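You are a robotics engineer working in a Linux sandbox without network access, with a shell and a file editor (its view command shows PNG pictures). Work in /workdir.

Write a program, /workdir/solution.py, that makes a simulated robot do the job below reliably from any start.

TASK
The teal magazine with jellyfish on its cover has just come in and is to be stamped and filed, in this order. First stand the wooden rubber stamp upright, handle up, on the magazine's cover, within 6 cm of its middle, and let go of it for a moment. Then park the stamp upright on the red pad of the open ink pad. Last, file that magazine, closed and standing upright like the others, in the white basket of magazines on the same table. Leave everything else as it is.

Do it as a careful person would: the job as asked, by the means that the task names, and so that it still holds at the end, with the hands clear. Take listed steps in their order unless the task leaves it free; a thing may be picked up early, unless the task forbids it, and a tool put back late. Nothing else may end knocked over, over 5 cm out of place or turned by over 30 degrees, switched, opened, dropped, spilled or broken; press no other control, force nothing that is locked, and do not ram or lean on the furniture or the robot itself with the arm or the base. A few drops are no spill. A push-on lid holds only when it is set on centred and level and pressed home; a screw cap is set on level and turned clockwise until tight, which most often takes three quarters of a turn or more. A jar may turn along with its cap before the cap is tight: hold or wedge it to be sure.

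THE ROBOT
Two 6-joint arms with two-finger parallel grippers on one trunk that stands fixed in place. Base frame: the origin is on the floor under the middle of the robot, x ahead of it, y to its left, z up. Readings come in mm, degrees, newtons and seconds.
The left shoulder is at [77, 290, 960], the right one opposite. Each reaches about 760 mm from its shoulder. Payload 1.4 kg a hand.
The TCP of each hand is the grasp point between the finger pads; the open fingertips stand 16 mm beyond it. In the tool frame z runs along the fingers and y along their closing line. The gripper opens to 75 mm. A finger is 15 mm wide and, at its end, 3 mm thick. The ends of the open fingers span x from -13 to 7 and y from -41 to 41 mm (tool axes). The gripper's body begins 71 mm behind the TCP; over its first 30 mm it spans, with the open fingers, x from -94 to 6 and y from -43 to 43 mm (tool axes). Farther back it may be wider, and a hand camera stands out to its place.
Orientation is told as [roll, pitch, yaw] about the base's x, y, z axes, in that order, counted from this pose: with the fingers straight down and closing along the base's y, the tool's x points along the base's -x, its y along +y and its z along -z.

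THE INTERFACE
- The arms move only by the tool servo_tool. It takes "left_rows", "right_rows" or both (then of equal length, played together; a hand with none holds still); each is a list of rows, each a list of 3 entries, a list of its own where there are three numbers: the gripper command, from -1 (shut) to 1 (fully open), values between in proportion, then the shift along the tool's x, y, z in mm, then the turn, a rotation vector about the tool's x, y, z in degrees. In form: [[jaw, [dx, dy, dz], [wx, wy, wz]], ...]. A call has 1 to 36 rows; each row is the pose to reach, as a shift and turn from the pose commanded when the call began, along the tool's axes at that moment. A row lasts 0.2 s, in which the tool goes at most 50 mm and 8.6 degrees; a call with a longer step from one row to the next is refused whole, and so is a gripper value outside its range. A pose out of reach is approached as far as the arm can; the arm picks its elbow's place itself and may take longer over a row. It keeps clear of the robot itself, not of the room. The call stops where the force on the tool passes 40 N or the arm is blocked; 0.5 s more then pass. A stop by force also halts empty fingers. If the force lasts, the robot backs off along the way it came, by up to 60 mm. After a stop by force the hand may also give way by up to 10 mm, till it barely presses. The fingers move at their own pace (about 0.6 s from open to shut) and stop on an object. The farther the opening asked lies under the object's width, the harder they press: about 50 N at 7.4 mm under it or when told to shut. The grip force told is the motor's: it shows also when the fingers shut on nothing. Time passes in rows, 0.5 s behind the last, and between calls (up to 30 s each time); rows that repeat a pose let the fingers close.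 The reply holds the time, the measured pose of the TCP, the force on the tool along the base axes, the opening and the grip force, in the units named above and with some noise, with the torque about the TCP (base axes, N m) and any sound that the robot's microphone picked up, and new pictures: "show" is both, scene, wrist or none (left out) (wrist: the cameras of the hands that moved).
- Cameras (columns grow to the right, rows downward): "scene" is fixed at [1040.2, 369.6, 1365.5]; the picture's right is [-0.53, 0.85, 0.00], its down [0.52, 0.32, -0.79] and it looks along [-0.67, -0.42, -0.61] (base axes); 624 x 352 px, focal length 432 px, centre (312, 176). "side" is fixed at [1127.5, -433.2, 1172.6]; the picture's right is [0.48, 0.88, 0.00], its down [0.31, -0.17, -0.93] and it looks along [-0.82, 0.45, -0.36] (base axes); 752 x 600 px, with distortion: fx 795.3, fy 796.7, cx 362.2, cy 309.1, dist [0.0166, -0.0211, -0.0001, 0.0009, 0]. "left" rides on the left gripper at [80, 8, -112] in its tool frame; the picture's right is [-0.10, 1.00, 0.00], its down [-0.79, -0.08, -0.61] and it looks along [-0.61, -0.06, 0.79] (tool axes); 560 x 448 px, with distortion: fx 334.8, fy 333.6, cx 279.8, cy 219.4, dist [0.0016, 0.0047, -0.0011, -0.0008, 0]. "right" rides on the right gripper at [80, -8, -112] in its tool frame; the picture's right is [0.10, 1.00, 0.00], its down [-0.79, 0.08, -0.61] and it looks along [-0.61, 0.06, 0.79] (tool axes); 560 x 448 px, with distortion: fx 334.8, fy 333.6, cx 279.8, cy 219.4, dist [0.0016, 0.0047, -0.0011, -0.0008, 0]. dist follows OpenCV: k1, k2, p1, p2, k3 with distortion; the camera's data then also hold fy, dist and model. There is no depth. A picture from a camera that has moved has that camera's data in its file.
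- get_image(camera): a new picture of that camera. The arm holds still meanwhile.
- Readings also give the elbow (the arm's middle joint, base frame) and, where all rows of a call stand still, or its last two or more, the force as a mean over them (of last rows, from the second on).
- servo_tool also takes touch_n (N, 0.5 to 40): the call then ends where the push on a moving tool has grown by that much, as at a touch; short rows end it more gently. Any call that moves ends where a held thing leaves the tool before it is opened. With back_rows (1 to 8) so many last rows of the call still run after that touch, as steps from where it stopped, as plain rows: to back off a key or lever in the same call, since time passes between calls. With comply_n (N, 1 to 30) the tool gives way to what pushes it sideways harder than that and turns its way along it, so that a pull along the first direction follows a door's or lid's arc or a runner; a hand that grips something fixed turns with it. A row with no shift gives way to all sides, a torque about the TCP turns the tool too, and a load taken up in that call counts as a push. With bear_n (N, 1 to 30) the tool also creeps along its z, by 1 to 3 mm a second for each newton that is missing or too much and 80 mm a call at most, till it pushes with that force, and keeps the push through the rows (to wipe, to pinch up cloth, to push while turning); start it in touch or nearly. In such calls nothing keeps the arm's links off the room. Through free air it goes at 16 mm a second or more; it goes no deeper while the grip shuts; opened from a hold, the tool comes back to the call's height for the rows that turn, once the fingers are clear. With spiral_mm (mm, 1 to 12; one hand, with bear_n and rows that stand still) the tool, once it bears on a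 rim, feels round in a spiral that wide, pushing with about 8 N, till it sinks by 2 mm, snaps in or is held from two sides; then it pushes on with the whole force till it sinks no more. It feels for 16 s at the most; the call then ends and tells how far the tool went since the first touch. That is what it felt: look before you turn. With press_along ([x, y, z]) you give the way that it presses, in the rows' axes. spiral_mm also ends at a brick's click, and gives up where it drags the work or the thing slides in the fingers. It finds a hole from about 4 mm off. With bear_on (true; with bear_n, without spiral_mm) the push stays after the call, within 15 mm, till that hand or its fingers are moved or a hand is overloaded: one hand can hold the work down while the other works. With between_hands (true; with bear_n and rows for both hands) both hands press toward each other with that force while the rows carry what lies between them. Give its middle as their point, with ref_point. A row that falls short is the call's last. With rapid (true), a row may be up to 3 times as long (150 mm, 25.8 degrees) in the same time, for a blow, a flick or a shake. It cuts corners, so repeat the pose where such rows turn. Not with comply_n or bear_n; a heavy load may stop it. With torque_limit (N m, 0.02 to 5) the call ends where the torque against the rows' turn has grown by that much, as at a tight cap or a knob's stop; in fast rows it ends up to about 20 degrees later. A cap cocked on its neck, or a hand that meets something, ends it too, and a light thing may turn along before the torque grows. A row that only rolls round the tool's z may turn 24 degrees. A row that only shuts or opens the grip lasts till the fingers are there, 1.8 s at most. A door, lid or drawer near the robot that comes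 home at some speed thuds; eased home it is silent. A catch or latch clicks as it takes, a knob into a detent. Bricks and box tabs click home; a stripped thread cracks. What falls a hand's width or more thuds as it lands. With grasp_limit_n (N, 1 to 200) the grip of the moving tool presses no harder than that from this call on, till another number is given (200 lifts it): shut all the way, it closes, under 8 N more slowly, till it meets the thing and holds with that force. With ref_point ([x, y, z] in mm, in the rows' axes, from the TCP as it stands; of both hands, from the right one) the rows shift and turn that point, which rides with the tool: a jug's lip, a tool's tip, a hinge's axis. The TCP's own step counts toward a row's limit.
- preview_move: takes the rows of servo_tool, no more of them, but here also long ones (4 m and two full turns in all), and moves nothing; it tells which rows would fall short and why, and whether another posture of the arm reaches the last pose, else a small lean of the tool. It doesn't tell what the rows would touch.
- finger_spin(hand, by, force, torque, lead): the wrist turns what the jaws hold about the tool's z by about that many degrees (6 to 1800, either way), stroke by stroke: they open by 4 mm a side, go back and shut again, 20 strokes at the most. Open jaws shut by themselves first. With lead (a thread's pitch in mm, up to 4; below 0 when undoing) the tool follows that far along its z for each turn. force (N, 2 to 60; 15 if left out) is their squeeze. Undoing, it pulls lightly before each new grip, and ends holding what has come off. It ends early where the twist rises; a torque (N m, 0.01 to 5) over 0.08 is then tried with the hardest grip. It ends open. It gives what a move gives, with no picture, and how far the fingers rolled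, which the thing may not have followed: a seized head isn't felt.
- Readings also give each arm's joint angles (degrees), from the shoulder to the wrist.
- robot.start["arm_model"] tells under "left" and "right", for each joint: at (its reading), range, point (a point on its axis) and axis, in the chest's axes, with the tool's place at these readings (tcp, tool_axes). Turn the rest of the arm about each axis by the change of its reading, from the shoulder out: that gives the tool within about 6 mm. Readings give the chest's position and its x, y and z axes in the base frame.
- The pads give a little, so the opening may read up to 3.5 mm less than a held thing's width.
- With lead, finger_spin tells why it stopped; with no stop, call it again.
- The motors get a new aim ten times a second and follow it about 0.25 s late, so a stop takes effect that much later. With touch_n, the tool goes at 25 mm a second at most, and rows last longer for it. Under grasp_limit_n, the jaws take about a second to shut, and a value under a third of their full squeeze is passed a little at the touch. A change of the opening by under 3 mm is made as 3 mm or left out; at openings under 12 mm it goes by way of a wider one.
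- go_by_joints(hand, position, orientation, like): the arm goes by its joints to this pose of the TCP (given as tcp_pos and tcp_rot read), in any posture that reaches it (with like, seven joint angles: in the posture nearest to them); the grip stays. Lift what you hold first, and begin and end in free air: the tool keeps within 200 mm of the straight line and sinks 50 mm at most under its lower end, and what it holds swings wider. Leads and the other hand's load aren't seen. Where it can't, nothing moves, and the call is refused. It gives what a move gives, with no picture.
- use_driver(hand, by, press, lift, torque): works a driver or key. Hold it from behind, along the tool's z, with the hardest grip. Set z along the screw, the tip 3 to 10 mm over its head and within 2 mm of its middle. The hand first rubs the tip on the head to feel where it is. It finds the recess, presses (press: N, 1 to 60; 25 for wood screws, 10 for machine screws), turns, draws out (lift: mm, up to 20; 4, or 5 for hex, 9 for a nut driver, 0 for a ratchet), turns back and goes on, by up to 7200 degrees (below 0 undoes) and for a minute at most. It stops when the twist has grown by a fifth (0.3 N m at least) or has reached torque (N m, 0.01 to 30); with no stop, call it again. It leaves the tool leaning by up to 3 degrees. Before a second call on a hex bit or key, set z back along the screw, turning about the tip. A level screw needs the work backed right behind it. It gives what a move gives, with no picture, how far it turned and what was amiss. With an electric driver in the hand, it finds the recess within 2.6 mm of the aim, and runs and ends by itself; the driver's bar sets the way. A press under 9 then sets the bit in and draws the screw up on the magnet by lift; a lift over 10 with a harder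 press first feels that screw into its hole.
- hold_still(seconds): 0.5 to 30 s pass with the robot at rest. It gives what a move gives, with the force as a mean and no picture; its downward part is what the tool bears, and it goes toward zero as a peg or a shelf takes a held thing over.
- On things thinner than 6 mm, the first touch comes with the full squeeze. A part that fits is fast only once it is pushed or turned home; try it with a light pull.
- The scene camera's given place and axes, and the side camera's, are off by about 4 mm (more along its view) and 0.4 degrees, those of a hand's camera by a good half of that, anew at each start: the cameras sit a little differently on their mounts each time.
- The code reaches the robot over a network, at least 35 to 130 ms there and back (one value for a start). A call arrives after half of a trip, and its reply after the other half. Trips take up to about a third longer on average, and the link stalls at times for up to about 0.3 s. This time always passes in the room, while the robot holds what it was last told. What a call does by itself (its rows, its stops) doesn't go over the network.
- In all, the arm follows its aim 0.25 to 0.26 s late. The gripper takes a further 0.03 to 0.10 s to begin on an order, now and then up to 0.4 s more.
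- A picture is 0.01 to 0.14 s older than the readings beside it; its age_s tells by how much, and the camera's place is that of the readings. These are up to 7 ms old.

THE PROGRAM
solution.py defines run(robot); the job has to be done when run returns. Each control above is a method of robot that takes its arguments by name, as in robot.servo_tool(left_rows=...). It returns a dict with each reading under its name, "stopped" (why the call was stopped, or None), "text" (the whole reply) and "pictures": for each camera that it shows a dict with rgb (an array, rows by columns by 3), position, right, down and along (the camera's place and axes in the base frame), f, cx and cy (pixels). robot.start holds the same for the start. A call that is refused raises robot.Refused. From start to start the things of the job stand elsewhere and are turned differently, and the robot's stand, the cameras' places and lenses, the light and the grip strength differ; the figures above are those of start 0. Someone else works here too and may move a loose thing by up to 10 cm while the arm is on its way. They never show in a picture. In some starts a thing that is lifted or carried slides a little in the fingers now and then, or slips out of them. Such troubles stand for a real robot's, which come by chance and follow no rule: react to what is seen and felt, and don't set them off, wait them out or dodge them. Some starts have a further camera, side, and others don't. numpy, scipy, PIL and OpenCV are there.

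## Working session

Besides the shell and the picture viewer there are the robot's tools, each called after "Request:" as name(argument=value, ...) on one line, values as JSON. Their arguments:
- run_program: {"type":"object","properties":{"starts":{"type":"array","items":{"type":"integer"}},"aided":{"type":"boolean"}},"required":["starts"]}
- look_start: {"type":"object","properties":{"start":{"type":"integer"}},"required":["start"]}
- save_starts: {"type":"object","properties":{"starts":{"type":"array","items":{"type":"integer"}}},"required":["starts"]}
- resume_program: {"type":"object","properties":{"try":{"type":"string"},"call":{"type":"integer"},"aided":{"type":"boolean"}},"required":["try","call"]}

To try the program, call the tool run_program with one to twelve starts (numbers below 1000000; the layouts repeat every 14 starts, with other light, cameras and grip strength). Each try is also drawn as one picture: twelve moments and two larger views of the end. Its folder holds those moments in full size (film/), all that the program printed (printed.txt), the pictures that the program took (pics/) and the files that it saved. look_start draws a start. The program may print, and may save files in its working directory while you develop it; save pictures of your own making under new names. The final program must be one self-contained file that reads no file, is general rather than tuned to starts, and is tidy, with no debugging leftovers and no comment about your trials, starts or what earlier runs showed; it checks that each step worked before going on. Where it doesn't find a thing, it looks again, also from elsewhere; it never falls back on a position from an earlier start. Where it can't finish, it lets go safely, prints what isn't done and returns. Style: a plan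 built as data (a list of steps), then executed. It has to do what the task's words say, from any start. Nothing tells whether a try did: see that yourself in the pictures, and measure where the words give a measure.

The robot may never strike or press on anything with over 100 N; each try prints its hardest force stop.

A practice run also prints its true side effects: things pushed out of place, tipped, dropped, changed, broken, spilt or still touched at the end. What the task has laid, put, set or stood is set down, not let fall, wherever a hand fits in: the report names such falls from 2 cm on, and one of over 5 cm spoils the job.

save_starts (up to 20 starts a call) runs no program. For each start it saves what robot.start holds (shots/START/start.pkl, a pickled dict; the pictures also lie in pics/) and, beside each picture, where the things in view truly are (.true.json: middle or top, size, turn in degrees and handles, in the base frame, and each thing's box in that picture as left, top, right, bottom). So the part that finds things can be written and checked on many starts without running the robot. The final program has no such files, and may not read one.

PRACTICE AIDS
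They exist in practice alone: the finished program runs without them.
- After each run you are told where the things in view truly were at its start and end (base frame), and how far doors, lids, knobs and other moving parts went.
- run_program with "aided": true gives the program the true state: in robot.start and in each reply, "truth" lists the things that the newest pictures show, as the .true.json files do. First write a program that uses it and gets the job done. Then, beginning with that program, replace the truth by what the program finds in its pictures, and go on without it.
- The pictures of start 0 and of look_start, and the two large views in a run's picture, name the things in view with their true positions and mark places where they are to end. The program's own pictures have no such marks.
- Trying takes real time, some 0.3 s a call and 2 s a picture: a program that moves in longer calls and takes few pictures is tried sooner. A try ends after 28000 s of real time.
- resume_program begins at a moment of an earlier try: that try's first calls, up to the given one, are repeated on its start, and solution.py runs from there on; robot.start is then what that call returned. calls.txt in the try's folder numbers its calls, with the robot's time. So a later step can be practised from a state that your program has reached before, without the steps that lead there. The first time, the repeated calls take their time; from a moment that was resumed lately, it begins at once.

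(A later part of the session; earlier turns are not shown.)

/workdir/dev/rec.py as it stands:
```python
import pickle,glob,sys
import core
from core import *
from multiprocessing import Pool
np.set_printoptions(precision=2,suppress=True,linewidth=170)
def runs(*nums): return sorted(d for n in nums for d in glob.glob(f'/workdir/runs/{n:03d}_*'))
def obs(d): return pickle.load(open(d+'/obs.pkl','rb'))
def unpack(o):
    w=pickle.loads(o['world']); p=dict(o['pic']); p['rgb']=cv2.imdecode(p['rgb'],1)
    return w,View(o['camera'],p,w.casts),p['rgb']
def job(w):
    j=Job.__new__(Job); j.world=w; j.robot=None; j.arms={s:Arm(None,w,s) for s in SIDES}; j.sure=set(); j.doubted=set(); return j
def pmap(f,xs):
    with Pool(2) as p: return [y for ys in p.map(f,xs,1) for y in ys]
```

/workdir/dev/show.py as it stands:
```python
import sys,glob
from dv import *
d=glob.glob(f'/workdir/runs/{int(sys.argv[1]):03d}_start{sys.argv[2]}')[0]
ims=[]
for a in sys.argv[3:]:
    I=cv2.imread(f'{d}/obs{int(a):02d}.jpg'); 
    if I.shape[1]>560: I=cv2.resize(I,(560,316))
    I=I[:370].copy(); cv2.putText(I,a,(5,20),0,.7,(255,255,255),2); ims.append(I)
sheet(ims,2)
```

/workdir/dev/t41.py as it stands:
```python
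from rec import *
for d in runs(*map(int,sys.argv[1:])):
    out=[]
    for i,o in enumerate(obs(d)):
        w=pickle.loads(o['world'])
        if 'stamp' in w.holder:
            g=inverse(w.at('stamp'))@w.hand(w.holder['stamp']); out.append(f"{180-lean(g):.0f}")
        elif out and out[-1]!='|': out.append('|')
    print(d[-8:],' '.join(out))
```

Request:
run_program(starts=[115,118,119,120,121,122,123,125,127,131])

```text
start 115: the program ran to its end; ended at 257 s after 114 calls; force stops 0; side effects: none; picture: runs/017_start115/film.png
truly, at the start (base frame, mm): rubber stamp middle [331.0, 27.0, 759.0], turned -77.0 degrees; magazine middle [560.0, -60.0, 819.0], turned 0.0 degrees; ink pad top [392.0, -294.0, 734.0], turned -162.0 degrees; front half of issue thirteen middle [482.0, 251.0, 857.0], turned to -0.0 degrees (shut 0.0, open 178.0); magazine middle [482.0, 254.0, 856.0], turned 0.0 degrees; front half of issue eleven middle [479.0, 274.0, 859.0], turned to -0.0 degrees (shut 0.0, open 178.0); front half of issue twelve middle [487.0, 263.0, 858.0], turned to -0.0 degrees (shut 0.0, open 178.0); magazine middle [479.0, 276.0, 858.0], turned 0.0 degrees; magazine middle [487.0, 265.0, 857.0], turned 0.0 degrees; front half of issue ten middle [483.0, 285.0, 860.0], turned to -0.0 degrees (shut 0.0, open 178.0); front half of issue eight middle [477.0, 295.0, 862.0], turned to -0.0 degrees (shut 0.0, open 178.0); magazine middle [483.0, 287.0, 859.0], turned 0.0 degrees; magazine middle [477.0, 298.0, 862.0], turned 0.0 degrees; front half of issue nine middle [482.0, 289.0, 855.0], turned to -0.0 degrees (shut 0.0, open 178.0); front half of issue six middle [476.0, 305.0, 865.0], turned to -0.0 degrees (shut 0.0, open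 178.0); magazine middle [482.0, 292.0, 855.0], turned 0.0 degrees
truly, at the end (base frame, mm): rubber stamp middle [395.0, -294.0, 773.0], turned 18.0 degrees; magazine middle [481.0, 246.0, 855.0], turned 0.0 degrees; ink pad top [392.0, -294.0, 734.0], turned -162.0 degrees; magazine middle [476.0, 308.0, 864.0], turned 0.0 degrees; front half of issue six middle [476.0, 306.0, 865.0], turned to -0.0 degrees (shut 0.0, open 178.0); magazine middle [480.0, 318.0, 860.0], turned 0.0 degrees; front half of issue four middle [480.0, 315.0, 861.0], turned to -0.0 degrees (shut 0.0, open 178.0); magazine middle [491.0, 328.0, 863.0], turned 0.0 degrees; front half of issue two middle [491.0, 326.0, 864.0], turned to -0.0 degrees (shut 0.0, open 178.0); magazine middle [477.0, 298.0, 862.0], turned 0.0 degrees; front half of issue eight middle [477.0, 295.0, 862.0], turned to -0.0 degrees (shut 0.0, open 178.0); magazine middle [481.0, 322.0, 856.0], turned 0.0 degrees; front half of issue three middle [481.0, 319.0, 856.0], turned to -0.0 degrees (shut 0.0, open 178.0); magazine middle [479.0, 312.0, 853.0], turned 0.0 degrees; front half of issue five middle [479.0, 309.0, 854.0], turned to -0.0 degrees (shut 0.0, open 178.0); magazine middle [481.0, 302.0, 857.0], turned 0.0 degrees
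truly, parts that move: front half of issue thirteen turns from 0 (shut) to 178 (open) degrees: -0 at the start, -0 to -0 on the way, -0 at the end; front half of issue eleven turns from 0 (shut) to 178 (open) degrees: -0 at the start, -0 to -0 on the way, -0 at the end; front half of issue twelve turns from 0 (shut) to 178 (open) degrees: -0 at the start, -0 to -0 on the way, -0 at the end; front half of issue ten turns from 0 (shut) to 178 (open) degrees: -0 at the start, -0 to -0 on the way, -0 at the end; front half of issue eight turns from 0 (shut) to 178 (open) degrees: -0 at the start, -0 to -0 on the way, -0 at the end; front half of issue nine turns from 0 (shut) to 178 (open) degrees: -0 at the start, -0 to -0 on the way, -0 at the end; front half of issue six turns from 0 (shut) to 178 (open) degrees: -0 at the start, -0 to -0 on the way, -0 at the end; front half of issue one turns from 0 (shut) to 178 (open) degrees: -0 at the start, -0 to -0 on the way, -0 at the end

start 118: the program ran to its end; ended at 295 s after 122 calls; force stops 0; side effects: none; picture: runs/017_start118/film.png
truly, at the start (base frame, mm): rubber stamp middle [335.0, -40.0, 759.0], turned -83.0 degrees; magazine middle [560.0, -110.0, 819.0], turned 0.0 degrees; ink pad top [394.0, -468.0, 734.0], turned -54.0 degrees; white plastic basket top [480.0, 200.0, 723.0], turned 0.0 degrees; front half of issue thirteen middle [482.0, 201.0, 857.0], turned to -0.0 degrees (shut 0.0, open 178.0); magazine middle [482.0, 204.0, 856.0], turned 0.0 degrees; front half of issue twelve middle [487.0, 213.0, 858.0], turned to -0.0 degrees (shut 0.0, open 178.0); front half of issue eleven middle [479.0, 224.0, 859.0], turned to -0.0 degrees (shut 0.0, open 178.0);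 magazine middle [487.0, 215.0, 857.0], turned 0.0 degrees; magazine middle [479.0, 226.0, 858.0], turned 0.0 degrees; front half of issue ten middle [483.0, 235.0, 860.0], turned to -0.0 degrees (shut 0.0, open 178.0); front half of issue eight middle [477.0, 245.0, 862.0], turned to -0.0 degrees (shut 0.0, open 178.0); magazine middle [483.0, 237.0, 859.0], turned 0.0 degrees; magazine middle [477.0, 248.0, 862.0], turned 0.0 degrees; front half of issue nine middle [482.0, 239.0, 855.0], turned to -0.0 degrees (shut 0.0, open 178.0); front half of issue fourteen middle [560.0, -110.0, 822.0], turned to -0.0 degrees (shut 0.0, open 178.0)
truly, at the end (base frame, mm): rubber stamp middle [393.0, -470.0, 773.0], turned 127.0 degrees; magazine middle [480.0, 195.0, 855.0], turned 0.0 degrees; ink pad top [394.0, -468.0, 734.0], turned -54.0 degrees; magazine middle [476.0, 258.0, 864.0], turned 0.0 degrees; front half of issue six middle [476.0, 256.0, 865.0], turned to -0.0 degrees (shut 0.0, open 178.0); magazine middle [491.0, 278.0, 863.0], turned 0.0 degrees; magazine middle [480.0, 268.0, 860.0], turned 0.0 degrees; front half of issue two middle [491.0, 275.0, 864.0], turned to -0.0 degrees (shut 0.0, open 178.0); front half of issue four middle [480.0, 265.0, 861.0], turned to -0.0 degrees (shut 0.0, open 178.0); magazine middle [481.0, 272.0, 856.0], turned 0.0 degrees; front half of issue three middle [481.0, 269.0, 856.0], turned to -0.0 degrees (shut 0.0, open 178.0); magazine middle [477.0, 248.0, 862.0], turned 0.0 degrees; front half of issue eight middle [477.0, 245.0, 862.0], turned to -0.0 degrees (shut 0.0, open 178.0); magazine middle [479.0, 262.0, 853.0], turned 0.0 degrees; front half of issue five middle [479.0, 259.0, 854.0], turned to -0.0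 degrees (shut 0.0, open 178.0); magazine middle [481.0, 252.0, 857.0], turned 0.0 degrees
truly, parts that move: front half of issue thirteen turns from 0 (shut) to 178 (open) degrees: -0 at the start, -0 to -0 on the way, -0 at the end; front half of issue twelve turns from 0 (shut) to 178 (open) degrees: -0 at the start, -0 to -0 on the way, -0 at the end; front half of issue eleven turns from 0 (shut) to 178 (open) degrees: -0 at the start, -0 to -0 on the way, -0 at the end; front half of issue ten turns from 0 (shut) to 178 (open) degrees: -0 at the start, -0 to -0 on the way, -0 at the end; front half of issue eight turns from 0 (shut) to 178 (open) degrees: -0 at the start, -0 to -0 on the way, -0 at the end; front half of issue nine turns from 0 (shut) to 178 (open) degrees: -0 at the start, -0 to -0 on the way, -0 at the end; front half of issue fourteen turns from 0 (shut) to 178 (open) degrees: -0 at the start, -0 to -0 on the way, -0 at the end; front half of issue one turns from 0 (shut) to 178 (open) degrees: -0 at the start, -0 to -0 on the way, -0 at the end
Trouble in trying to stand the stamp on the magazine's cover: the stamp has shifted.

start 119: the program ran to its end; ended at 263 s after 115 calls; force stops 0; side effects: none; picture: runs/017_start119/film.png
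truly, at the start (base frame, mm): rubber stamp middle [431.0, 91.0, 759.0], turned 77.0 degrees; magazine middle [560.0, -60.0, 819.0], turned 0.0 degrees; ink pad top [524.0, -269.0, 734.0], turned 91.0 degrees; white plastic basket top [480.0, 250.0, 723.0], turned 0.0 degrees; front half of issue thirteen middle [482.0, 251.0, 857.0], turned to -0.0 degrees (shut 0.0, open 178.0); magazine middle [482.0, 254.0, 856.0], turned 0.0 degrees; front half of issue eleven middle [479.0, 274.0, 859.0], turned to -0.0 degrees (shut 0.0, open 178.0); front half of issue twelve middle [487.0, 263.0, 858.0], turned to -0.0 degrees (shut 0.0, open 178.0); magazine middle [479.0, 276.0, 858.0], turned 0.0 degrees; magazine middle [487.0, 265.0, 857.0], turned 0.0 degrees; front half of issue ten middle [483.0, 285.0, 860.0], turned to -0.0 degrees (shut 0.0, open 178.0); front half of issue eight middle [477.0, 295.0, 862.0], turned to -0.0 degrees (shut 0.0, open 178.0); magazine middle [483.0, 287.0, 859.0], turned 0.0 degrees; magazine middle [477.0, 298.0, 862.0], turned 0.0 degrees; front half of issue nine middle [482.0, 289.0, 855.0], turned to -0.0 degrees (shut 0.0, open 178.0); front half of issue six middle [476.0, 305.0, 865.0], turned to -0.0 degrees (shut 0.0, open 178.0)
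truly, at the end (base frame, mm): rubber stamp middle [523.0, -269.0, 773.0], turned 92.0 degrees; magazine middle [483.0, 246.0, 855.0], turned 0.0 degrees; ink pad top [524.0, -269.0, 734.0], turned 91.0 degrees; white plastic basket top [480.0, 250.0, 723.0], turned 0.0 degrees; magazine middle [476.0, 308.0, 864.0], turned 0.0 degrees; front half of issue six middle [476.0, 306.0, 865.0], turned to -0.0 degrees (shut 0.0, open 178.0); magazine middle [491.0, 328.0, 863.0], turned 0.0 degrees; front half of issue two middle [491.0, 325.0, 864.0], turned to -0.0 degrees (shut 0.0, open 178.0); magazine middle [477.0, 298.0, 862.0], turned 0.0 degrees; front half of issue eight middle [477.0, 295.0, 862.0], turned to -0.0 degrees (shut 0.0, open 178.0); magazine middle [483.0, 287.0, 859.0], turned 0.0 degrees; front half of issue ten middle [483.0, 285.0, 860.0], turned to -0.0 degrees (shut 0.0, open 178.0); magazine middle [479.0, 276.0, 858.0], turned 0.0 degrees; front half of issue eleven middle [479.0, 274.0, 859.0], turned to -0.0 degrees (shut 0.0, open 178.0); magazine middle [487.0, 265.0, 857.0], turned 0.0 degrees; front half of issue twelve middle [487.0, 263.0, 858.0], turned to -0.0 degrees (shut 0.0, open 178.0)
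truly, parts that move: front half of issue thirteen turns from 0 (shut) to 178 (open) degrees: -0 at the start, -0 to -0 on the way, -0 at the end; front half of issue eleven turns from 0 (shut) to 178 (open) degrees: -0 at the start, -0 to -0 on the way, -0 at the end; front half of issue twelve turns from 0 (shut) to 178 (open) degrees: -0 at the start, -0 to -0 on the way, -0 at the end; front half of issue ten turns from 0 (shut) to 178 (open) degrees: -0 at the start, -0 to -0 on the way, -0 at the end; front half of issue eight turns from 0 (shut) to 178 (open) degrees: -0 at the start, -0 to -0 on the way, -0 at the end; front half of issue nine turns from 0 (shut) to 178 (open) degrees: -0 at the start, -0 to -0 on the way, -0 at the end; front half of issue six turns from 0 (shut) to 178 (open) degrees: -0 at the start, -0 to -0 on the way, -0 at the end; front half of issue one turns from 0 (shut) to 178 (open) degrees: -0 at the start, -0 to -0 on the way, -0 at the end

start 120: the program ran to its end; ended at 256 s after 113 calls; force stops 0; side effects: none; picture: runs/017_start120/film.png
truly, at the start (base frame, mm): rubber stamp middle [377.0, 163.0, 759.0], turned -158.0 degrees; magazine middle [560.0, -10.0, 819.0], turned 0.0 degrees; ink pad top [410.0, -276.0, 734.0], turned -121.0 degrees; front half of issue thirteen middle [481.0, 301.0, 857.0], turned to -0.0 degrees (shut 0.0, open 178.0); magazine middle [481.0, 304.0, 856.0], turned 0.0 degrees; front half of issue twelve middle [487.0, 313.0, 858.0], turned to -0.0 degrees (shut 0.0, open 178.0); front half of issue eleven middle [479.0, 324.0, 859.0], turned to -0.0 degrees (shut 0.0, open 178.0); magazine middle [487.0, 315.0, 857.0], turned 0.0 degrees; magazine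 middle [479.0, 326.0, 858.0], turned 0.0 degrees; front half of issue ten middle [483.0, 335.0, 860.0], turned to -0.0 degrees (shut 0.0, open 178.0); magazine middle [483.0, 337.0, 859.0], turned 0.0 degrees; front half of issue eight middle [477.0, 345.0, 862.0], turned to -0.0 degrees (shut 0.0, open 178.0); magazine middle [477.0, 348.0, 862.0], turned 0.0 degrees; front half of issue nine middle [482.0, 339.0, 855.0], turned to -0.0 degrees (shut 0.0, open 178.0); magazine middle [482.0, 342.0, 855.0], turned 0.0 degrees; front half of issue six middle [476.0, 356.0, 865.0], turned to -0.0 degrees (shut 0.0, open 178.0)
truly, at the end (base frame, mm): rubber stamp middle [412.0, -275.0, 773.0], turned -121.0 degrees; magazine middle [480.0, 295.0, 855.0], turned 0.0 degrees; ink pad top [410.0, -276.0, 734.0], turned -121.0 degrees; front half of issue six middle [476.0, 356.0, 865.0], turned to -0.0 degrees (shut 0.0, open 178.0); magazine middle [476.0, 358.0, 864.0], turned 0.0 degrees; magazine middle [477.0, 348.0, 862.0], turned 0.0 degrees; front half of issue eight middle [477.0, 345.0, 862.0], turned to -0.0 degrees (shut 0.0, open 178.0); front half of issue four middle [480.0, 365.0, 861.0], turned to -0.0 degrees (shut 0.0, open 178.0); magazine middle [480.0, 368.0, 860.0], turned 0.0 degrees; front half of issue one middle [480.0, 380.0, 858.0], turned to -0.0 degrees (shut 0.0, open 178.0); magazine middle [480.0, 382.0, 858.0], turned 0.0 degrees; front half of issue two middle [490.0, 376.0, 864.0], turned to -0.0 degrees (shut 0.0, open 178.0); magazine middle [490.0, 378.0, 863.0], turned 0.0 degrees; front half of issue three middle [481.0, 370.0, 856.0], turned to -0.0 degrees (shut 0.0, open 178.0); magazine middle [481.0, 372.0, 856.0], turned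 0.0 degrees; magazine middle [481.0, 352.0, 857.0], turned 0.0 degrees
truly, parts that move: front half of issue thirteen turns from 0 (shut) to 178 (open) degrees: -0 at the start, -0 to -0 on the way, -0 at the end; front half of issue twelve turns from 0 (shut) to 178 (open) degrees: -0 at the start, -0 to -0 on the way, -0 at the end; front half of issue eleven turns from 0 (shut) to 178 (open) degrees: -0 at the start, -0 to -0 on the way, -0 at the end; front half of issue ten turns from 0 (shut) to 178 (open) degrees: -0 at the start, -0 to -0 on the way, -0 at the end; front half of issue eight turns from 0 (shut) to 178 (open) degrees: -0 at the start, -0 to -0 on the way, -0 at the end; front half of issue nine turns from 0 (shut) to 178 (open) degrees: -0 at the start, -0 to -0 on the way, -0 at the end; front half of issue six turns from 0 (shut) to 178 (open) degrees: -0 at the start, -0 to -0 on the way, -0 at the end; front half of issue four turns from 0 (shut) to 178 (open) degrees: -0 at the start, -0 to -0 on the way, -0 at the end

start 121: the program ran to its end; ended at 261 s after 113 calls; force stops 0; side effects: none; picture: runs/017_start121/film.png
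truly, at the start (base frame, mm): rubber stamp middle [378.0, 136.0, 759.0], turned -23.0 degrees; magazine middle [560.0, -10.0, 819.0], turned 0.0 degrees; ink pad top [439.0, -313.0, 734.0], turned 81.0 degrees; white plastic basket top [480.0, 300.0, 723.0], turned 0.0 degrees; front half of issue thirteen middle [482.0, 301.0, 857.0], turned to -0.0 degrees (shut 0.0, open 178.0); magazine middle [482.0, 304.0, 856.0], turned 0.0 degrees; front half of issue eleven middle [479.0, 324.0, 859.0], turned to -0.0 degrees (shut 0.0, open 178.0); front half of issue twelve middle [487.0, 313.0, 858.0], turned to -0.0 degrees (shut 0.0, open 178.0); magazine middle [479.0, 326.0, 858.0], turned 0.0 degrees; magazine middle [487.0, 315.0, 857.0], turned 0.0 degrees; front half of issue ten middle [483.0, 335.0, 860.0], turned to -0.0 degrees (shut 0.0, open 178.0); front half of issue eight middle [477.0, 345.0, 862.0], turned to -0.0 degrees (shut 0.0, open 178.0); magazine middle [483.0, 337.0, 859.0], turned 0.0 degrees; magazine middle [477.0, 348.0, 862.0], turned 0.0 degrees; front half of issue nine middle [482.0, 339.0, 855.0], turned to -0.0 degrees (shut 0.0, open 178.0); magazine middle [482.0, 342.0, 855.0], turned 0.0 degrees
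truly, at the end (base frame, mm): rubber stamp middle [439.0, -314.0, 773.0], turned 81.0 degrees; magazine middle [480.0, 294.0, 855.0], turned 0.0 degrees; ink pad top [439.0, -313.0, 734.0], turned 81.0 degrees; magazine middle [476.0, 358.0, 864.0], turned 0.0 degrees; front half of issue six middle [476.0, 356.0, 865.0], turned to -0.0 degrees (shut 0.0, open 178.0); magazine middle [477.0, 348.0, 862.0], turned 0.0 degrees; front half of issue eight middle [477.0, 345.0, 862.0], turned to -0.0 degrees (shut 0.0, open 178.0); front half of issue four middle [480.0, 365.0, 861.0], turned to -0.0 degrees (shut 0.0, open 178.0); magazine middle [480.0, 368.0, 860.0], turned 0.0 degrees; front half of issue one middle [481.0, 380.0, 858.0], turned to -0.0 degrees (shut 0.0, open 178.0); magazine middle [481.0, 382.0, 858.0], turned 0.0 degrees; front half of issue two middle [491.0, 375.0, 864.0], turned to -0.0 degrees (shut 0.0, open 178.0); magazine middle [491.0, 378.0, 863.0], turned 0.0 degrees; front half of issue three middle [481.0, 369.0, 856.0], turned to -0.0 degrees (shut 0.0, open 178.0); magazine middle [481.0, 372.0, 856.0], turned 0.0 degrees; magazine middle [481.0, 352.0, 857.0], turned 0.0 degrees
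truly, parts that move: front half of issue thirteen turns from 0 (shut) to 178 (open) degrees: -0 at the start, -0 to -0 on the way, -0 at the end; front half of issue eleven turns from 0 (shut) to 178 (open) degrees: -0 at the start, -0 to -0 on the way, -0 at the end; front half of issue twelve turns from 0 (shut) to 178 (open) degrees: -0 at the start, -0 to -0 on the way, -0 at the end; front half of issue ten turns from 0 (shut) to 178 (open) degrees: -0 at the start, -0 to -0 on the way, -0 at the end; front half of issue eight turns from 0 (shut) to 178 (open) degrees: -0 at the start, -0 to -0 on the way, -0 at the end; front half of issue nine turns from 0 (shut) to 178 (open) degrees: -0 at the start, -0 to -0 on the way, -0 at the end; front half of issue six turns from 0 (shut) to 178 (open) degrees: -0 at the start, -0 to -0 on the way, -0 at the end; front half of issue four turns from 0 (shut) to 178 (open) degrees: -0 at the start, -0 to -0 on the way, -0 at the end

start 122: the program ran to its end; ended at 267 s after 114 calls; force stops 0; side effects: none; picture: runs/017_start122/film.png
truly, at the start (base frame, mm): rubber stamp middle [445.0, 70.0, 759.0], turned 154.0 degrees; magazine middle [560.0, -110.0, 819.0], turned 0.0 degrees; ink pad top [436.0, -299.0, 734.0], turned -88.0 degrees; white plastic basket top [480.0, 200.0, 723.0], turned 0.0 degrees; magazine middle [481.0, 282.0, 858.0], turned 0.0 degrees; front half of issue one middle [481.0, 280.0, 858.0], turned to -0.0 degrees (shut 0.0, open 178.0); magazine middle [481.0, 272.0, 856.0], turned 0.0 degrees; magazine middle [480.0, 267.0, 860.0], turned 0.0 degrees; magazine middle [491.0, 278.0, 863.0], turned 0.0 degrees; front half of issue three middle [481.0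, 269.0, 856.0], turned to -0.0 degrees (shut 0.0, open 178.0); front half of issue four middle [480.0, 265.0, 861.0], turned to -0.0 degrees (shut 0.0, open 178.0); front half of issue two middle [491.0, 275.0, 864.0], turned to -0.0 degrees (shut 0.0, open 178.0); magazine middle [476.0, 258.0, 864.0], turned 0.0 degrees; front half of issue six middle [476.0, 255.0, 865.0], turned to -0.0 degrees (shut 0.0, open 178.0); magazine middle [479.0, 261.0, 853.0], turned 0.0 degrees; front half of issue five middle [479.0, 259.0, 854.0], turned to -0.0 degrees (shut 0.0, open 178.0)
truly, at the end (base frame, mm): rubber stamp middle [440.0, -297.0, 773.0], turned 93.0 degrees; magazine middle [480.0, 195.0, 855.0], turned 0.0 degrees; ink pad top [436.0, -299.0, 734.0], turned -88.0 degrees; white plastic basket top [480.0, 200.0, 723.0], turned 0.0 degrees; magazine middle [481.0, 282.0, 858.0], turned 0.0 degrees; front half of issue one middle [481.0, 280.0, 858.0], turned to -0.0 degrees (shut 0.0, open 178.0); magazine middle [476.0, 258.0, 864.0], turned 0.0 degrees; front half of issue six middle [476.0, 256.0, 865.0], turned to -0.0 degrees (shut 0.0, open 178.0); magazine middle [480.0, 268.0, 860.0], turned 0.0 degrees; magazine middle [491.0, 278.0, 863.0], turned 0.0 degrees; front half of issue four middle [480.0, 265.0, 861.0], turned to -0.0 degrees (shut 0.0, open 178.0); front half of issue two middle [491.0, 276.0, 864.0], turned to -0.0 degrees (shut 0.0, open 178.0); magazine middle [481.0, 272.0, 856.0], turned 0.0 degrees; front half of issue three middle [481.0, 269.0, 856.0], turned to -0.0 degrees (shut 0.0, open 178.0); magazine middle [477.0, 248.0, 862.0], turned 0.0 degrees; front half of issue eight middle [477.0, 245.0, 862.0], turned to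 -0.0 degrees (shut 0.0, open 178.0)
truly, parts that move: front half of issue one turns from 0 (shut) to 178 (open) degrees: -0 at the start, -0 to -0 on the way, -0 at the end; front half of issue three turns from 0 (shut) to 178 (open) degrees: -0 at the start, -0 to -0 on the way, -0 at the end; front half of issue four turns from 0 (shut) to 178 (open) degrees: -0 at the start, -0 to -0 on the way, -0 at the end; front half of issue two turns from 0 (shut) to 178 (open) degrees: -0 at the start, -0 to -0 on the way, -0 at the end; front half of issue six turns from 0 (shut) to 178 (open) degrees: -0 at the start, -0 to -0 on the way, -0 at the end; front half of issue five turns from 0 (shut) to 178 (open) degrees: -0 at the start, -0 to -0 on the way, -0 at the end; front half of issue fourteen turns from 0 (shut) to 178 (open) degrees: -0 at the start, -0 to -0 on the way, -0 at the end; parcel scale tare button slides from 0 (shut) to 2 (open) mm: -0 at the start, -0 to -0 on the way, -0 at the end

start 123: the program ran to its end; ended at 259 s after 115 calls; force stops 0; side effects: none; picture: runs/017_start123/film.png
truly, at the start (base frame, mm): rubber stamp middle [392.0, 141.0, 759.0], turned 107.0 degrees; magazine middle [610.0, -10.0, 819.0], turned 0.0 degrees; ink pad top [440.0, -280.0, 734.0], turned 145.0 degrees; front half of issue thirteen middle [532.0, 301.0, 857.0], turned to -0.0 degrees (shut 0.0, open 178.0); magazine middle [532.0, 304.0, 856.0], turned 0.0 degrees; front half of issue eleven middle [529.0, 324.0, 859.0], turned to -0.0 degrees (shut 0.0, open 178.0); front half of issue twelve middle [537.0, 313.0, 858.0], turned to -0.0 degrees (shut 0.0, open 178.0); magazine middle [529.0, 326.0, 858.0], turned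 0.0 degrees; magazine middle [537.0, 315.0, 857.0], turned 0.0 degrees; front half of issue ten middle [533.0, 335.0, 860.0], turned to -0.0 degrees (shut 0.0, open 178.0); front half of issue eight middle [527.0, 345.0, 862.0], turned to -0.0 degrees (shut 0.0, open 178.0); magazine middle [533.0, 337.0, 859.0], turned 0.0 degrees; magazine middle [527.0, 348.0, 862.0], turned 0.0 degrees; front half of issue nine middle [532.0, 339.0, 855.0], turned to -0.0 degrees (shut 0.0, open 178.0); magazine middle [532.0, 342.0, 855.0], turned 0.0 degrees; front half of issue six middle [526.0, 355.0, 865.0], turned to -0.0 degrees (shut 0.0, open 178.0)
truly, at the end (base frame, mm): rubber stamp middle [437.0, -280.0, 773.0], turned 145.0 degrees; magazine middle [529.0, 295.0, 855.0], turned 0.0 degrees; ink pad top [440.0, -280.0, 734.0], turned 145.0 degrees; front half of issue six middle [526.0, 356.0, 865.0], turned to -0.0 degrees (shut 0.0, open 178.0); magazine middle [526.0, 358.0, 864.0], turned 0.0 degrees; magazine middle [527.0, 348.0, 862.0], turned 0.0 degrees; front half of issue eight middle [527.0, 345.0, 862.0], turned to -0.0 degrees (shut 0.0, open 178.0); front half of issue four middle [530.0, 365.0, 861.0], turned to -0.0 degrees (shut 0.0, open 178.0); magazine middle [530.0, 368.0, 860.0], turned 0.0 degrees; front half of issue one middle [531.0, 380.0, 858.0], turned to -0.0 degrees (shut 0.0, open 178.0); magazine middle [531.0, 382.0, 858.0], turned 0.0 degrees; front half of issue three middle [531.0, 369.0, 856.0], turned to -0.0 degrees (shut 0.0, open 178.0); magazine middle [531.0, 372.0, 856.0], turned 0.0 degrees; magazine middle [531.0, 352.0, 857.0], turned 0.0 degrees; front half of issue seven middle [531.0, 349.0, 857.0], turned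 to -0.0 degrees (shut 0.0, open 178.0); front half of issue two middle [541.0, 376.0, 864.0], turned to -0.0 degrees (shut 0.0, open 178.0)
truly, parts that move: front half of issue thirteen turns from 0 (shut) to 178 (open) degrees: -0 at the start, -0 to -0 on the way, -0 at the end; front half of issue eleven turns from 0 (shut) to 178 (open) degrees: -0 at the start, -0 to -0 on the way, -0 at the end; front half of issue twelve turns from 0 (shut) to 178 (open) degrees: -0 at the start, -0 to -0 on the way, -0 at the end; front half of issue ten turns from 0 (shut) to 178 (open) degrees: -0 at the start, -0 to -0 on the way, -0 at the end; front half of issue eight turns from 0 (shut) to 178 (open) degrees: -0 at the start, -0 to -0 on the way, -0 at the end; front half of issue nine turns from 0 (shut) to 178 (open) degrees: -0 at the start, -0 to -0 on the way, -0 at the end; front half of issue six turns from 0 (shut) to 178 (open) degrees: -0 at the start, -0 to -0 on the way, -0 at the end; front half of issue four turns from 0 (shut) to 178 (open) degrees: -0 at the start, -0 to -0 on the way, -0 at the end

start 125: the program ran to its end; ended at 275 s after 120 calls; force stops 0; side effects: none; picture: runs/017_start125/film.png
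truly, at the start (base frame, mm): rubber stamp middle [380.0, 144.0, 759.0], turned -46.0 degrees; magazine middle [560.0, -10.0, 819.0], turned 0.0 degrees; ink pad top [461.0, -363.0, 734.0], turned 66.0 degrees; front half of issue thirteen middle [482.0, 301.0, 857.0], turned to -0.0 degrees (shut 0.0, open 178.0); magazine middle [482.0, 304.0, 856.0], turned 0.0 degrees; front half of issue twelve middle [487.0, 313.0, 858.0], turned to -0.0 degrees (shut 0.0, open 178.0); magazine middle [487.0, 315.0, 857.0], turned 0.0 degrees; front half of issue eleven middle [479.0, 324.0, 859.0], turned to -0.0 degrees (shut 0.0, open 178.0); magazine middle [479.0, 326.0, 858.0], turned 0.0 degrees; front half of issue ten middle [483.0, 335.0, 860.0], turned to -0.0 degrees (shut 0.0, open 178.0); magazine middle [483.0, 337.0, 859.0], turned 0.0 degrees; front half of issue eight middle [477.0, 345.0, 862.0], turned to -0.0 degrees (shut 0.0, open 178.0); front half of issue nine middle [482.0, 339.0, 855.0], turned to -0.0 degrees (shut 0.0, open 178.0); magazine middle [477.0, 348.0, 862.0], turned 0.0 degrees; magazine middle [482.0, 342.0, 855.0], turned 0.0 degrees; front half of issue six middle [476.0, 355.0, 865.0], turned to -0.0 degrees (shut 0.0, open 178.0)
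truly, at the end (base frame, mm): rubber stamp middle [462.0, -363.0, 773.0], turned 65.0 degrees; magazine middle [479.0, 294.0, 855.0], turned 0.0 degrees; ink pad top [461.0, -363.0, 734.0], turned 66.0 degrees; front half of issue six middle [476.0, 356.0, 865.0], turned to -0.0 degrees (shut 0.0, open 178.0); magazine middle [476.0, 358.0, 864.0], turned 0.0 degrees; magazine middle [477.0, 348.0, 862.0], turned 0.0 degrees; front half of issue eight middle [477.0, 345.0, 862.0], turned to -0.0 degrees (shut 0.0, open 178.0); front half of issue four middle [480.0, 365.0, 861.0], turned to -0.0 degrees (shut 0.0, open 178.0); magazine middle [480.0, 368.0, 860.0], turned 0.0 degrees; front half of issue one middle [481.0, 380.0, 858.0], turned to -0.0 degrees (shut 0.0, open 178.0); magazine middle [481.0, 382.0, 858.0], turned 0.0 degrees; front half of issue two middle [491.0, 375.0, 864.0], turned to -0.0 degrees (shut 0.0, open 178.0); magazine middle [491.0, 378.0, 863.0], turned 0.0 degrees; front half of issue three middle [481.0, 369.0, 856.0], turned to -0.0 degrees (shut 0.0, open 178.0); magazine middle [481.0, 372.0, 856.0], turned 0.0 degrees; magazine middle [481.0, 352.0, 857.0], turned 0.0 degrees
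truly, parts that move: front half of issue thirteen turns from 0 (shut) to 178 (open) degrees: -0 at the start, -0 to -0 on the way, -0 at the end; front half of issue twelve turns from 0 (shut) to 178 (open) degrees: -0 at the start, -0 to -0 on the way, -0 at the end; front half of issue eleven turns from 0 (shut) to 178 (open) degrees: -0 at the start, -0 to -0 on the way, -0 at the end; front half of issue ten turns from 0 (shut) to 178 (open) degrees: -0 at the start, -0 to -0 on the way, -0 at the end; front half of issue eight turns from 0 (shut) to 178 (open) degrees: -0 at the start, -0 to -0 on the way, -0 at the end; front half of issue nine turns from 0 (shut) to 178 (open) degrees: -0 at the start, -0 to -0 on the way, -0 at the end; front half of issue six turns from 0 (shut) to 178 (open) degrees: -0 at the start, -0 to -0 on the way, -0 at the end; front half of issue four turns from 0 (shut) to 178 (open) degrees: -0 at the start, -0 to -0 on the way, -0 at the end
Trouble in trying to file the magazine in the white basket: there is no free way for the left arm.

start 127: the program ran to its end; ended at 279 s after 117 calls; force stops 0; side effects: none; picture: runs/017_start127/film.png
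truly, at the start (base frame, mm): rubber stamp middle [342.0, -95.0, 759.0], turned 89.0 degrees; magazine middle [560.0, -60.0, 819.0], turned 0.0 degrees; ink pad top [368.0, -401.0, 734.0], turned -89.0 degrees; front half of issue thirteen middle [482.0, 251.0, 857.0], turned to -0.0 degrees (shut 0.0, open 178.0); magazine middle [482.0, 254.0, 856.0], turned 0.0 degrees; front half of issue twelve middle [487.0, 263.0, 858.0], turned to -0.0 degrees (shut 0.0, open 178.0); front half of issue eleven middle [479.0, 274.0, 859.0], turned to -0.0 degrees (shut 0.0, open 178.0); magazine middle [487.0, 265.0, 857.0], turned 0.0 degrees; magazine middle [479.0, 276.0, 858.0], turned 0.0 degrees; front half of issue ten middle [483.0, 285.0, 860.0], turned to -0.0 degrees (shut 0.0, open 178.0); magazine middle [483.0, 287.0, 859.0], turned 0.0 degrees; front half of issue eight middle [477.0, 295.0, 862.0], turned to -0.0 degrees (shut 0.0, open 178.0); front half of issue fourteen middle [560.0, -60.0, 822.0], turned to -0.0 degrees (shut 0.0, open 178.0); front half of issue nine middle [482.0, 289.0, 855.0], turned to -0.0 degrees (shut 0.0, open 178.0); magazine middle [477.0, 298.0, 862.0], turned 0.0 degrees; plastic basket middle [510.0, -60.0, 769.0], turned 0.0 degrees
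truly, at the end (base frame, mm): rubber stamp middle [369.0, -403.0, 773.0], turned 91.0 degrees; magazine middle [479.0, 242.0, 854.0], turned 0.0 degrees; ink pad top [368.0, -401.0, 734.0], turned -89.0 degrees; magazine middle [476.0, 308.0, 864.0], turned 0.0 degrees; front half of issue six middle [476.0, 306.0, 865.0], turned to -0.0 degrees (shut 0.0, open 178.0); magazine middle [480.0, 318.0, 860.0], turned 0.0 degrees; front half of issue four middle [480.0, 315.0, 861.0], turned to -0.0 degrees (shut 0.0, open 178.0); magazine middle [491.0, 328.0, 863.0], turned 0.0 degrees; front half of issue two middle [491.0, 325.0, 864.0], turned to -0.0 degrees (shut 0.0, open 178.0); magazine middle [477.0, 298.0, 862.0], turned 0.0 degrees; front half of issue eight middle [477.0, 295.0, 862.0], turned to -0.0 degrees (shut 0.0, open 178.0); magazine middle [481.0, 322.0, 856.0], turned 0.0 degrees; front half of issue three middle [481.0, 319.0, 856.0], turned to -0.0 degrees (shut 0.0, open 178.0); magazine middle [479.0, 312.0, 853.0], turned 0.0 degrees; front half of issue five middle [479.0, 309.0, 854.0], turned to -0.0 degrees (shut 0.0, open 178.0); magazine middle [481.0, 302.0, 857.0], turned 0.0 degrees
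truly, parts that move: front half of issue thirteen turns from 0 (shut) to 178 (open) degrees: -0 at the start, -0 to -0 on the way, -0 at the end; front half of issue twelve turns from 0 (shut) to 178 (open) degrees: -0 at the start, -0 to -0 on the way, -0 at the end; front half of issue eleven turns from 0 (shut) to 178 (open) degrees: -0 at the start, -0 to -0 on the way, -0 at the end; front half of issue ten turns from 0 (shut) to 178 (open) degrees: -0 at the start, -0 to -0 on the way, -0 at the end; front half of issue eight turns from 0 (shut) to 178 (open) degrees: -0 at the start, -0 to -0 on the way, -0 at the end; front half of issue fourteen turns from 0 (shut) to 178 (open) degrees: -0 at the start, -0 to -0 on the way, -0 at the end; front half of issue nine turns from 0 (shut) to 178 (open) degrees: -0 at the start, -0 to -0 on the way, -0 at the end; front half of issue six turns from 0 (shut) to 178 (open) degrees: -0 at the start, -0 to -0 on the way, -0 at the end

start 131: the program ran to its end; ended at 430 s after 134 calls; force stops 0; side effects: stamp tipped; stamp on the floor; stamp was dropped, not set down; rubber stamp was let fall 66 cm into its place; picture: runs/017_start131/film.png
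truly, at the start (base frame, mm): rubber stamp middle [495.0, 137.0, 759.0], turned -162.0 degrees; magazine middle [610.0, -10.0, 819.0], turned 0.0 degrees; ink pad top [537.0, -176.0, 734.0], turned 99.0 degrees; front half of issue thirteen middle [532.0, 301.0, 857.0], turned to -0.0 degrees (shut 0.0, open 178.0); magazine middle [532.0, 304.0, 856.0], turned 0.0 degrees; front half of issue eleven middle [529.0, 324.0, 859.0], turned to -0.0 degrees (shut 0.0, open 178.0); front half of issue twelve middle [537.0, 313.0, 858.0], turned to -0.0 degrees (shut 0.0, open 178.0); magazine middle [529.0, 326.0, 858.0], turned 0.0 degrees; magazine middle [537.0, 315.0, 857.0], turned 0.0 degrees; front half of issue ten middle [533.0, 335.0, 860.0], turned to -0.0 degrees (shut 0.0, open 178.0); front half of issue eight middle [527.0, 345.0, 862.0], turned to -0.0 degrees (shut 0.0, open 178.0); magazine middle [533.0, 337.0, 859.0], turned 0.0 degrees; magazine middle [527.0, 348.0, 862.0], turned 0.0 degrees; front half of issue nine middle [532.0, 339.0, 855.0], turned to -0.0 degrees (shut 0.0, open 178.0); front half of issue six middle [526.0, 355.0, 865.0], turned to -0.0 degrees (shut 0.0, open 178.0); magazine middle [532.0, 342.0, 855.0], turned 0.0 degrees
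truly, at the end (base frame, mm): rubber stamp middle [243.0, -112.0, 22.0], turned 23.0 degrees; magazine middle [610.0, -10.0, 819.0], turned 0.0 degrees; ink pad top [537.0, -176.0, 734.0], turned 99.0 degrees; front half of issue six middle [526.0, 355.0, 865.0], turned to -0.0 degrees (shut 0.0, open 178.0); magazine middle [526.0, 358.0, 864.0], turned 0.0 degrees; magazine middle [527.0, 348.0, 862.0], turned 0.0 degrees; front half of issue eight middle [527.0, 345.0, 862.0], turned to -0.0 degrees (shut 0.0, open 178.0); front half of issue four middle [530.0, 365.0, 861.0], turned to -0.0 degrees (shut 0.0, open 178.0); magazine middle [530.0, 367.0, 860.0], turned 0.0 degrees; front half of issue one middle [531.0, 380.0, 858.0], turned to -0.0 degrees (shut 0.0, open 178.0); magazine middle [531.0, 382.0, 858.0], turned 0.0 degrees; front half of issue three middle [531.0, 369.0, 856.0], turned to -0.0 degrees (shut 0.0, open 178.0); magazine middle [531.0, 372.0, 856.0], turned 0.0 degrees; front half of issue seven middle [531.0, 349.0, 857.0], turned to -0.0 degrees (shut 0.0, open 178.0); magazine middle [531.0, 352.0, 857.0], turned 0.0 degrees; front half of issue five middle [529.0, 359.0, 854.0], turned to -0.0 degrees (shut 0.0, open 178.0)
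truly, parts that move: front half of issue thirteen turns from 0 (shut) to 178 (open) degrees: -0 at the start, -0 to -0 on the way, -0 at the end; front half of issue eleven turns from 0 (shut) to 178 (open) degrees: -0 at the start, -0 to -0 on the way, -0 at the end; front half of issue twelve turns from 0 (shut) to 178 (open) degrees: -0 at the start, -0 to -0 on the way, -0 at the end; front half of issue ten turns from 0 (shut) to 178 (open) degrees: -0 at the start, -0 to -0 on the way, -0 at the end; front half of issue eight turns from 0 (shut) to 178 (open) degrees: -0 at the start, -0 to -0 on the way, -0 at the end; front half of issue nine turns from 0 (shut) to 178 (open) degrees: -0 at the start, -0 to -0 on the way, -0 at the end; front half of issue six turns from 0 (shut) to 178 (open) degrees: -0 at the start, -0 to -0 on the way, -0 at the end; front half of issue four turns from 0 (shut) to 178 (open) degrees: -0 at the start, -0 to -0 on the way, -0 at the end
Trouble in trying to stand the stamp on the magazine's cover: the left arm can't reach there.
Trouble in trying to stand the stamp on the magazine's cover: the stamp is nowhere to be seen.
Trouble in trying to stand the stamp on the magazine's cover: the stamp is nowhere to be seen.
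Trouble in trying to stand the stamp on the magazine's cover: the stamp is nowhere to be seen.
Trouble in trying to stand the stamp on the magazine's cover: the stamp is nowhere to be seen.
Trouble in trying to stand the stamp on the magazine's cover: the stamp is not where it was.
Not done: stand the stamp on the magazine's cover; park the stamp on the ink pad; file the magazine in the white basket; see that the stamp is still parked.
```

```bash
cd /workdir/dev; sed -n '14,66p' ../runs/017_start131/log.txt | grep -v -E "settled" | sed 's/, /,/g' | cut -c1-135
```

```text
[  0   0.0]   route left room 89 0s
[  1  11.4]   #1 l 13 rows [315.0,391.2,1088.9] w 74.9 g 0.1 F [1.8,-0.5,-1.2] 
[  1  11.4]   route right room 30 0s
[  2  15.2]   #2 r 15 rows [493.7,-223.4,836.4] w 74.9 g 0.1 F [-6.0,0.8,0.5] 
[  3  15.2] OBS3 right mag+58/0.66 tra+16/0.81 pad+65/1.00
[  3  15.2] locate stamp
[  3  15.2]   route right room 28 1s
[  4  20.9]   #3 r 16 rows [411.8,88.0,921.8] w 74.9 g 0.0 F [-5.3,-3.9,-1.5] 
[  5  20.9]   SEEK right stamp  True [499.6,141.9,719.8] 0 1s
[  5  20.9] OBS4 right mag+107/0.79 bas+22/0.82 tra+36/0.83 pad-1/1.00 sta+87/1.00
[  5  20.9] take_stamp magazine
[  5  20.9] choose_stamp_grip magazine
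[  5  20.9]    choose_-> left ([-5.7,6.7,65.8],[3.7,-4.4,-8.2],[7.7,6.4,0.0]) 5s
[  5  20.9]   route right room 89 0s
[  6  32.2]   #1 r 24 rows [300.1,-391.7,1089.2] w 74.9 g 0.1 F [2.3,-0.2,1.5] 
[  7  33.8]   #2 l 4 rows [315.3,391.5,1089.7] w 46.0 g 0.1 F [-0.5,0.0,-1.2] 
[  7  33.8]   route left room 28 1s
[  8  40.8]   #3 l 27 rows [452.1,202.9,917.4] w 46.0 g 0.1 F [0.3,0.7,1.2] 
[  9  40.8] OBS5 left mag+136/0.84 bas+27/0.30 tra+54/0.80 sta+96/0.69
[  9  40.8]   route left room 28 0s
[ 10  43.1]   #4 l 6 rows [462.8,151.9,826.8] w 46.0 g 0.1 F [2.4,-0.1,1.3] 
[ 11  43.1] OBS6 left mag-5/0.40 bas+18/0.72 tra+45/0.80 sta+103/0.67
[ 12  46.1]   #5 l 8 rows [472.0,145.6,804.5] w 46.0 g 0.1 F [-4.6,1.7,1.1] 
[ 13  47.7]   #6 l 5 rows [475.9,144.0,806.4] w 46.0 g 0.1 F [-3.6,1.8,0.7] 
[ 14  47.7] OBS7 left bas+12/0.75 tra+39/0.85 sta+107/0.79
[ 15  50.4]   #7 l 8 rows [488.0,135.8,786.8] w 46.0 g 0.1 F [-3.2,1.7,1.3] 
[ 16  50.4] OBS8 left bas-3/0.67 tra+33/0.73 sta+105/0.92
[ 17  53.5]   #8 l 7 rows [490.2,135.3,787.9] w 30.0 g 29.4 F [-2.4,1.8,2.2] 
[ 18  55.4]   #9 l 7 rows [486.4,136.4,795.3] w 30.0 g 29.1 F [1.2,-0.5,-3.4] 
[ 19  58.4]   #10 l 12 rows [469.6,147.9,831.4] w 30.0 g 29.3 F [3.5,-1.4,-2.2] 
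[ 20  58.4] OBS9 left mag-2/1.00 bas+19/0.58 tra+36/0.86 sta+92/0.92
[ 21  58.4] OBS10 scene mag+93/0.88 bas-5/1.00 tra+38/0.63 pad+65/1.00 sta-8/0.00
[ 21  58.4] set_stamp magazine
[ 21  58.4]   route left room 24 1s
[ 22  65.9]   #1 l 21 rows [397.7,103.0,857.0] w 30.0 g 30.0 F [-4.3,2.0,-0.9] 
[ 23  70.7]   #2 l 21 rows [493.0,30.8,922.9] w 30.0 g 29.5 F [-2.9,2.0,-0.4] 
[ 24  70.7] OBS11 left mag+133/0.91 tra+19/0.32 pad+16/1.00 sta+90/0.78
[ 25  70.7] OBS12 scene mag+95/0.85 bas+14/1.00 tra+37/0.68 pad+65/1.00
[ 25  70.7] PRINT Trouble in trying to stand the stamp on the magazine's cover: the left arm can't reach there.
[ 25  70.7] recover
[ 26  73.9]   #3 l 6 rows [493.1,30.9,922.8] w 30.0 g 29.4 F [-3.9,2.7,-0.9] 
[ 26  73.9] take_stamp magazine
[ 26  73.9] set_stamp magazine
[ 26  73.9]   route left room 26 1s
[ 27  79.5]   #1 l 20 rows [361.9,-117.3,915.1] w 30.0 g 29.7 F [-1.0,1.3,0.3] 
[ 28  79.5] OBS13 left mag+67/0.84 tra+13/0.69 pad+43/1.00 sta+89/0.76
[ 29  79.5] OBS14 scene mag+93/0.89 bas-5/1.00 tra+32/0.72 pad+65/1.00 sta+47/0.70
[ 29  79.5]   route left room 35 0s
[ 30  83.4]   #2 l 9 rows [333.3,-155.8,835.5] w 30.0 g 29.3 F [-0.3,0.5,2.8] 
[ 31  83.4] OBS15 left mag-10/0.80 tra+18/0.61 pad+65/0.95 sta+88/0.78
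```

```bash
cd /workdir/dev && sed -n '67,92p' ../runs/017_start131/log.txt | sed 's/, /,/g' | cut -c1-135; export OPENBLAS_NUM_THREADS=1; python3 t41.py 17; python3 show.py 17 131 15 17 18 19
```

```text
[ 32  83.4] OBS16 scene mag+93/0.89 tra+34/0.79 pad+65/1.00 sta+85/0.95
[ 33  87.0]   #3 l 8 rows [331.5,-155.4,809.3] w 30.0 g 29.2 F [0.8,-0.5,0.2] 
[ 33  87.0]   settled [0.4,0.1,-0.1,-0.1,-0.2,0.1]
[ 34  87.0] OBS17 left tra!15/0.53 pad+65/0.88 sta+88/0.83
[ 35  87.0] OBS18 scene mag+93/0.88 tra+32/0.78 pad+65/1.00 sta+84/0.99
[ 36  90.9]   #4 l 7 rows [332.6,-155.6,797.4] w 30.0 g 29.9 F [-2.1,3.2,1.3] 
[ 37  93.2]   #5 l 8 rows [331.3,-155.0,794.9] w 53.8 g 0.0 F [-3.5,3.1,1.3]  heard: thud,thud
[ 38  96.8]   #6 l 15 rows [318.2,-137.7,833.5] w 53.8 g 0.1 F [2.8,-4.2,-1.1] 
[ 39  98.4]   #7 l 4 rows [318.0,-137.3,833.5] w 74.9 g 0.1 F [2.8,-3.5,-1.5] 
[ 39  98.4] take_stamp magazine
[ 39  98.4] locate stamp
[ 39  98.4]   route left room 37 0s
[ 40 104.3]   #1 l 27 rows [318.3,384.3,1092.1] w 74.9 g 0.1 F [1.3,-1.1,-0.1] 
[ 40 104.3]   route right room 76 0s
[ 41 108.2]   #2 r 15 rows [298.3,-184.0,873.3] w 74.9 g 0.0 F [0.4,-1.6,1.0] 
[ 42 108.2]   SEEK right stamp  False False False 0s
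[ 42 108.2]   SEEK right stamp  False False False 0s
[ 42 108.2] OBS19 right mag+91/0.63 tra+54/0.80 pad+65/1.00 sta!88/0.00
[ 42 108.2]   route right room 73 0s
[ 43 111.8]   #3 r 9 rows [309.4,-142.4,880.0] w 74.9 g 0.0 F [-4.1,-3.4,-1.4] 
[ 44 111.8]   SEEK right stamp  False False False 0s
[ 44 111.8]   SEEK right stamp  False False False 0s
[ 44 111.8] OBS20 right mag!36/0.50 tra+17/0.88 pad+65/1.00 sta!79/0.00
[ 45 111.8]   SEEK scene stamp anywhere True [328.2,155.9,719.1] 0 2s
[ 45 111.8] OBS21 scene mag+189/0.86 bas+37/0.92 tra+39/0.90 pad+65/1.00 sta+99/0.41
[ 45 111.8]   route right room 74 0s
start115 30 30 30 29 29 30 30 29 | 35 33 33 33 33 34 34 34 |
start118 40 40 40 40 40 39 39 39 | 35 32 33 33 34 35 35 35 |
start119 35 37 38 38 38 39 39 38 | 35 34 34 34 34 34 34 34 |
start120 35 33 33 34 34 33 34 33 | 35 34 34 32 33 33 34 34 |
start121 35 36 36 36 35 36 36 36 | 35 34 35 34 34 34 34 34 |
start122 30 31 30 31 31 30 30 31 | 35 36 36 37 38 37 36 37 |
start123 40 42 43 42 42 42 42 42 | 35 33 33 30 30 29 28 28 |
start125 35 37 37 36 36 36 36 36 | 35 33 33 35 35 35 35 35 |
start127 30 30 30 30 30 31 31 30 | 35 33 32 33 33 33 33 33 |
start131 35 37 37 28 28 27 27 27 27 27 |
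```

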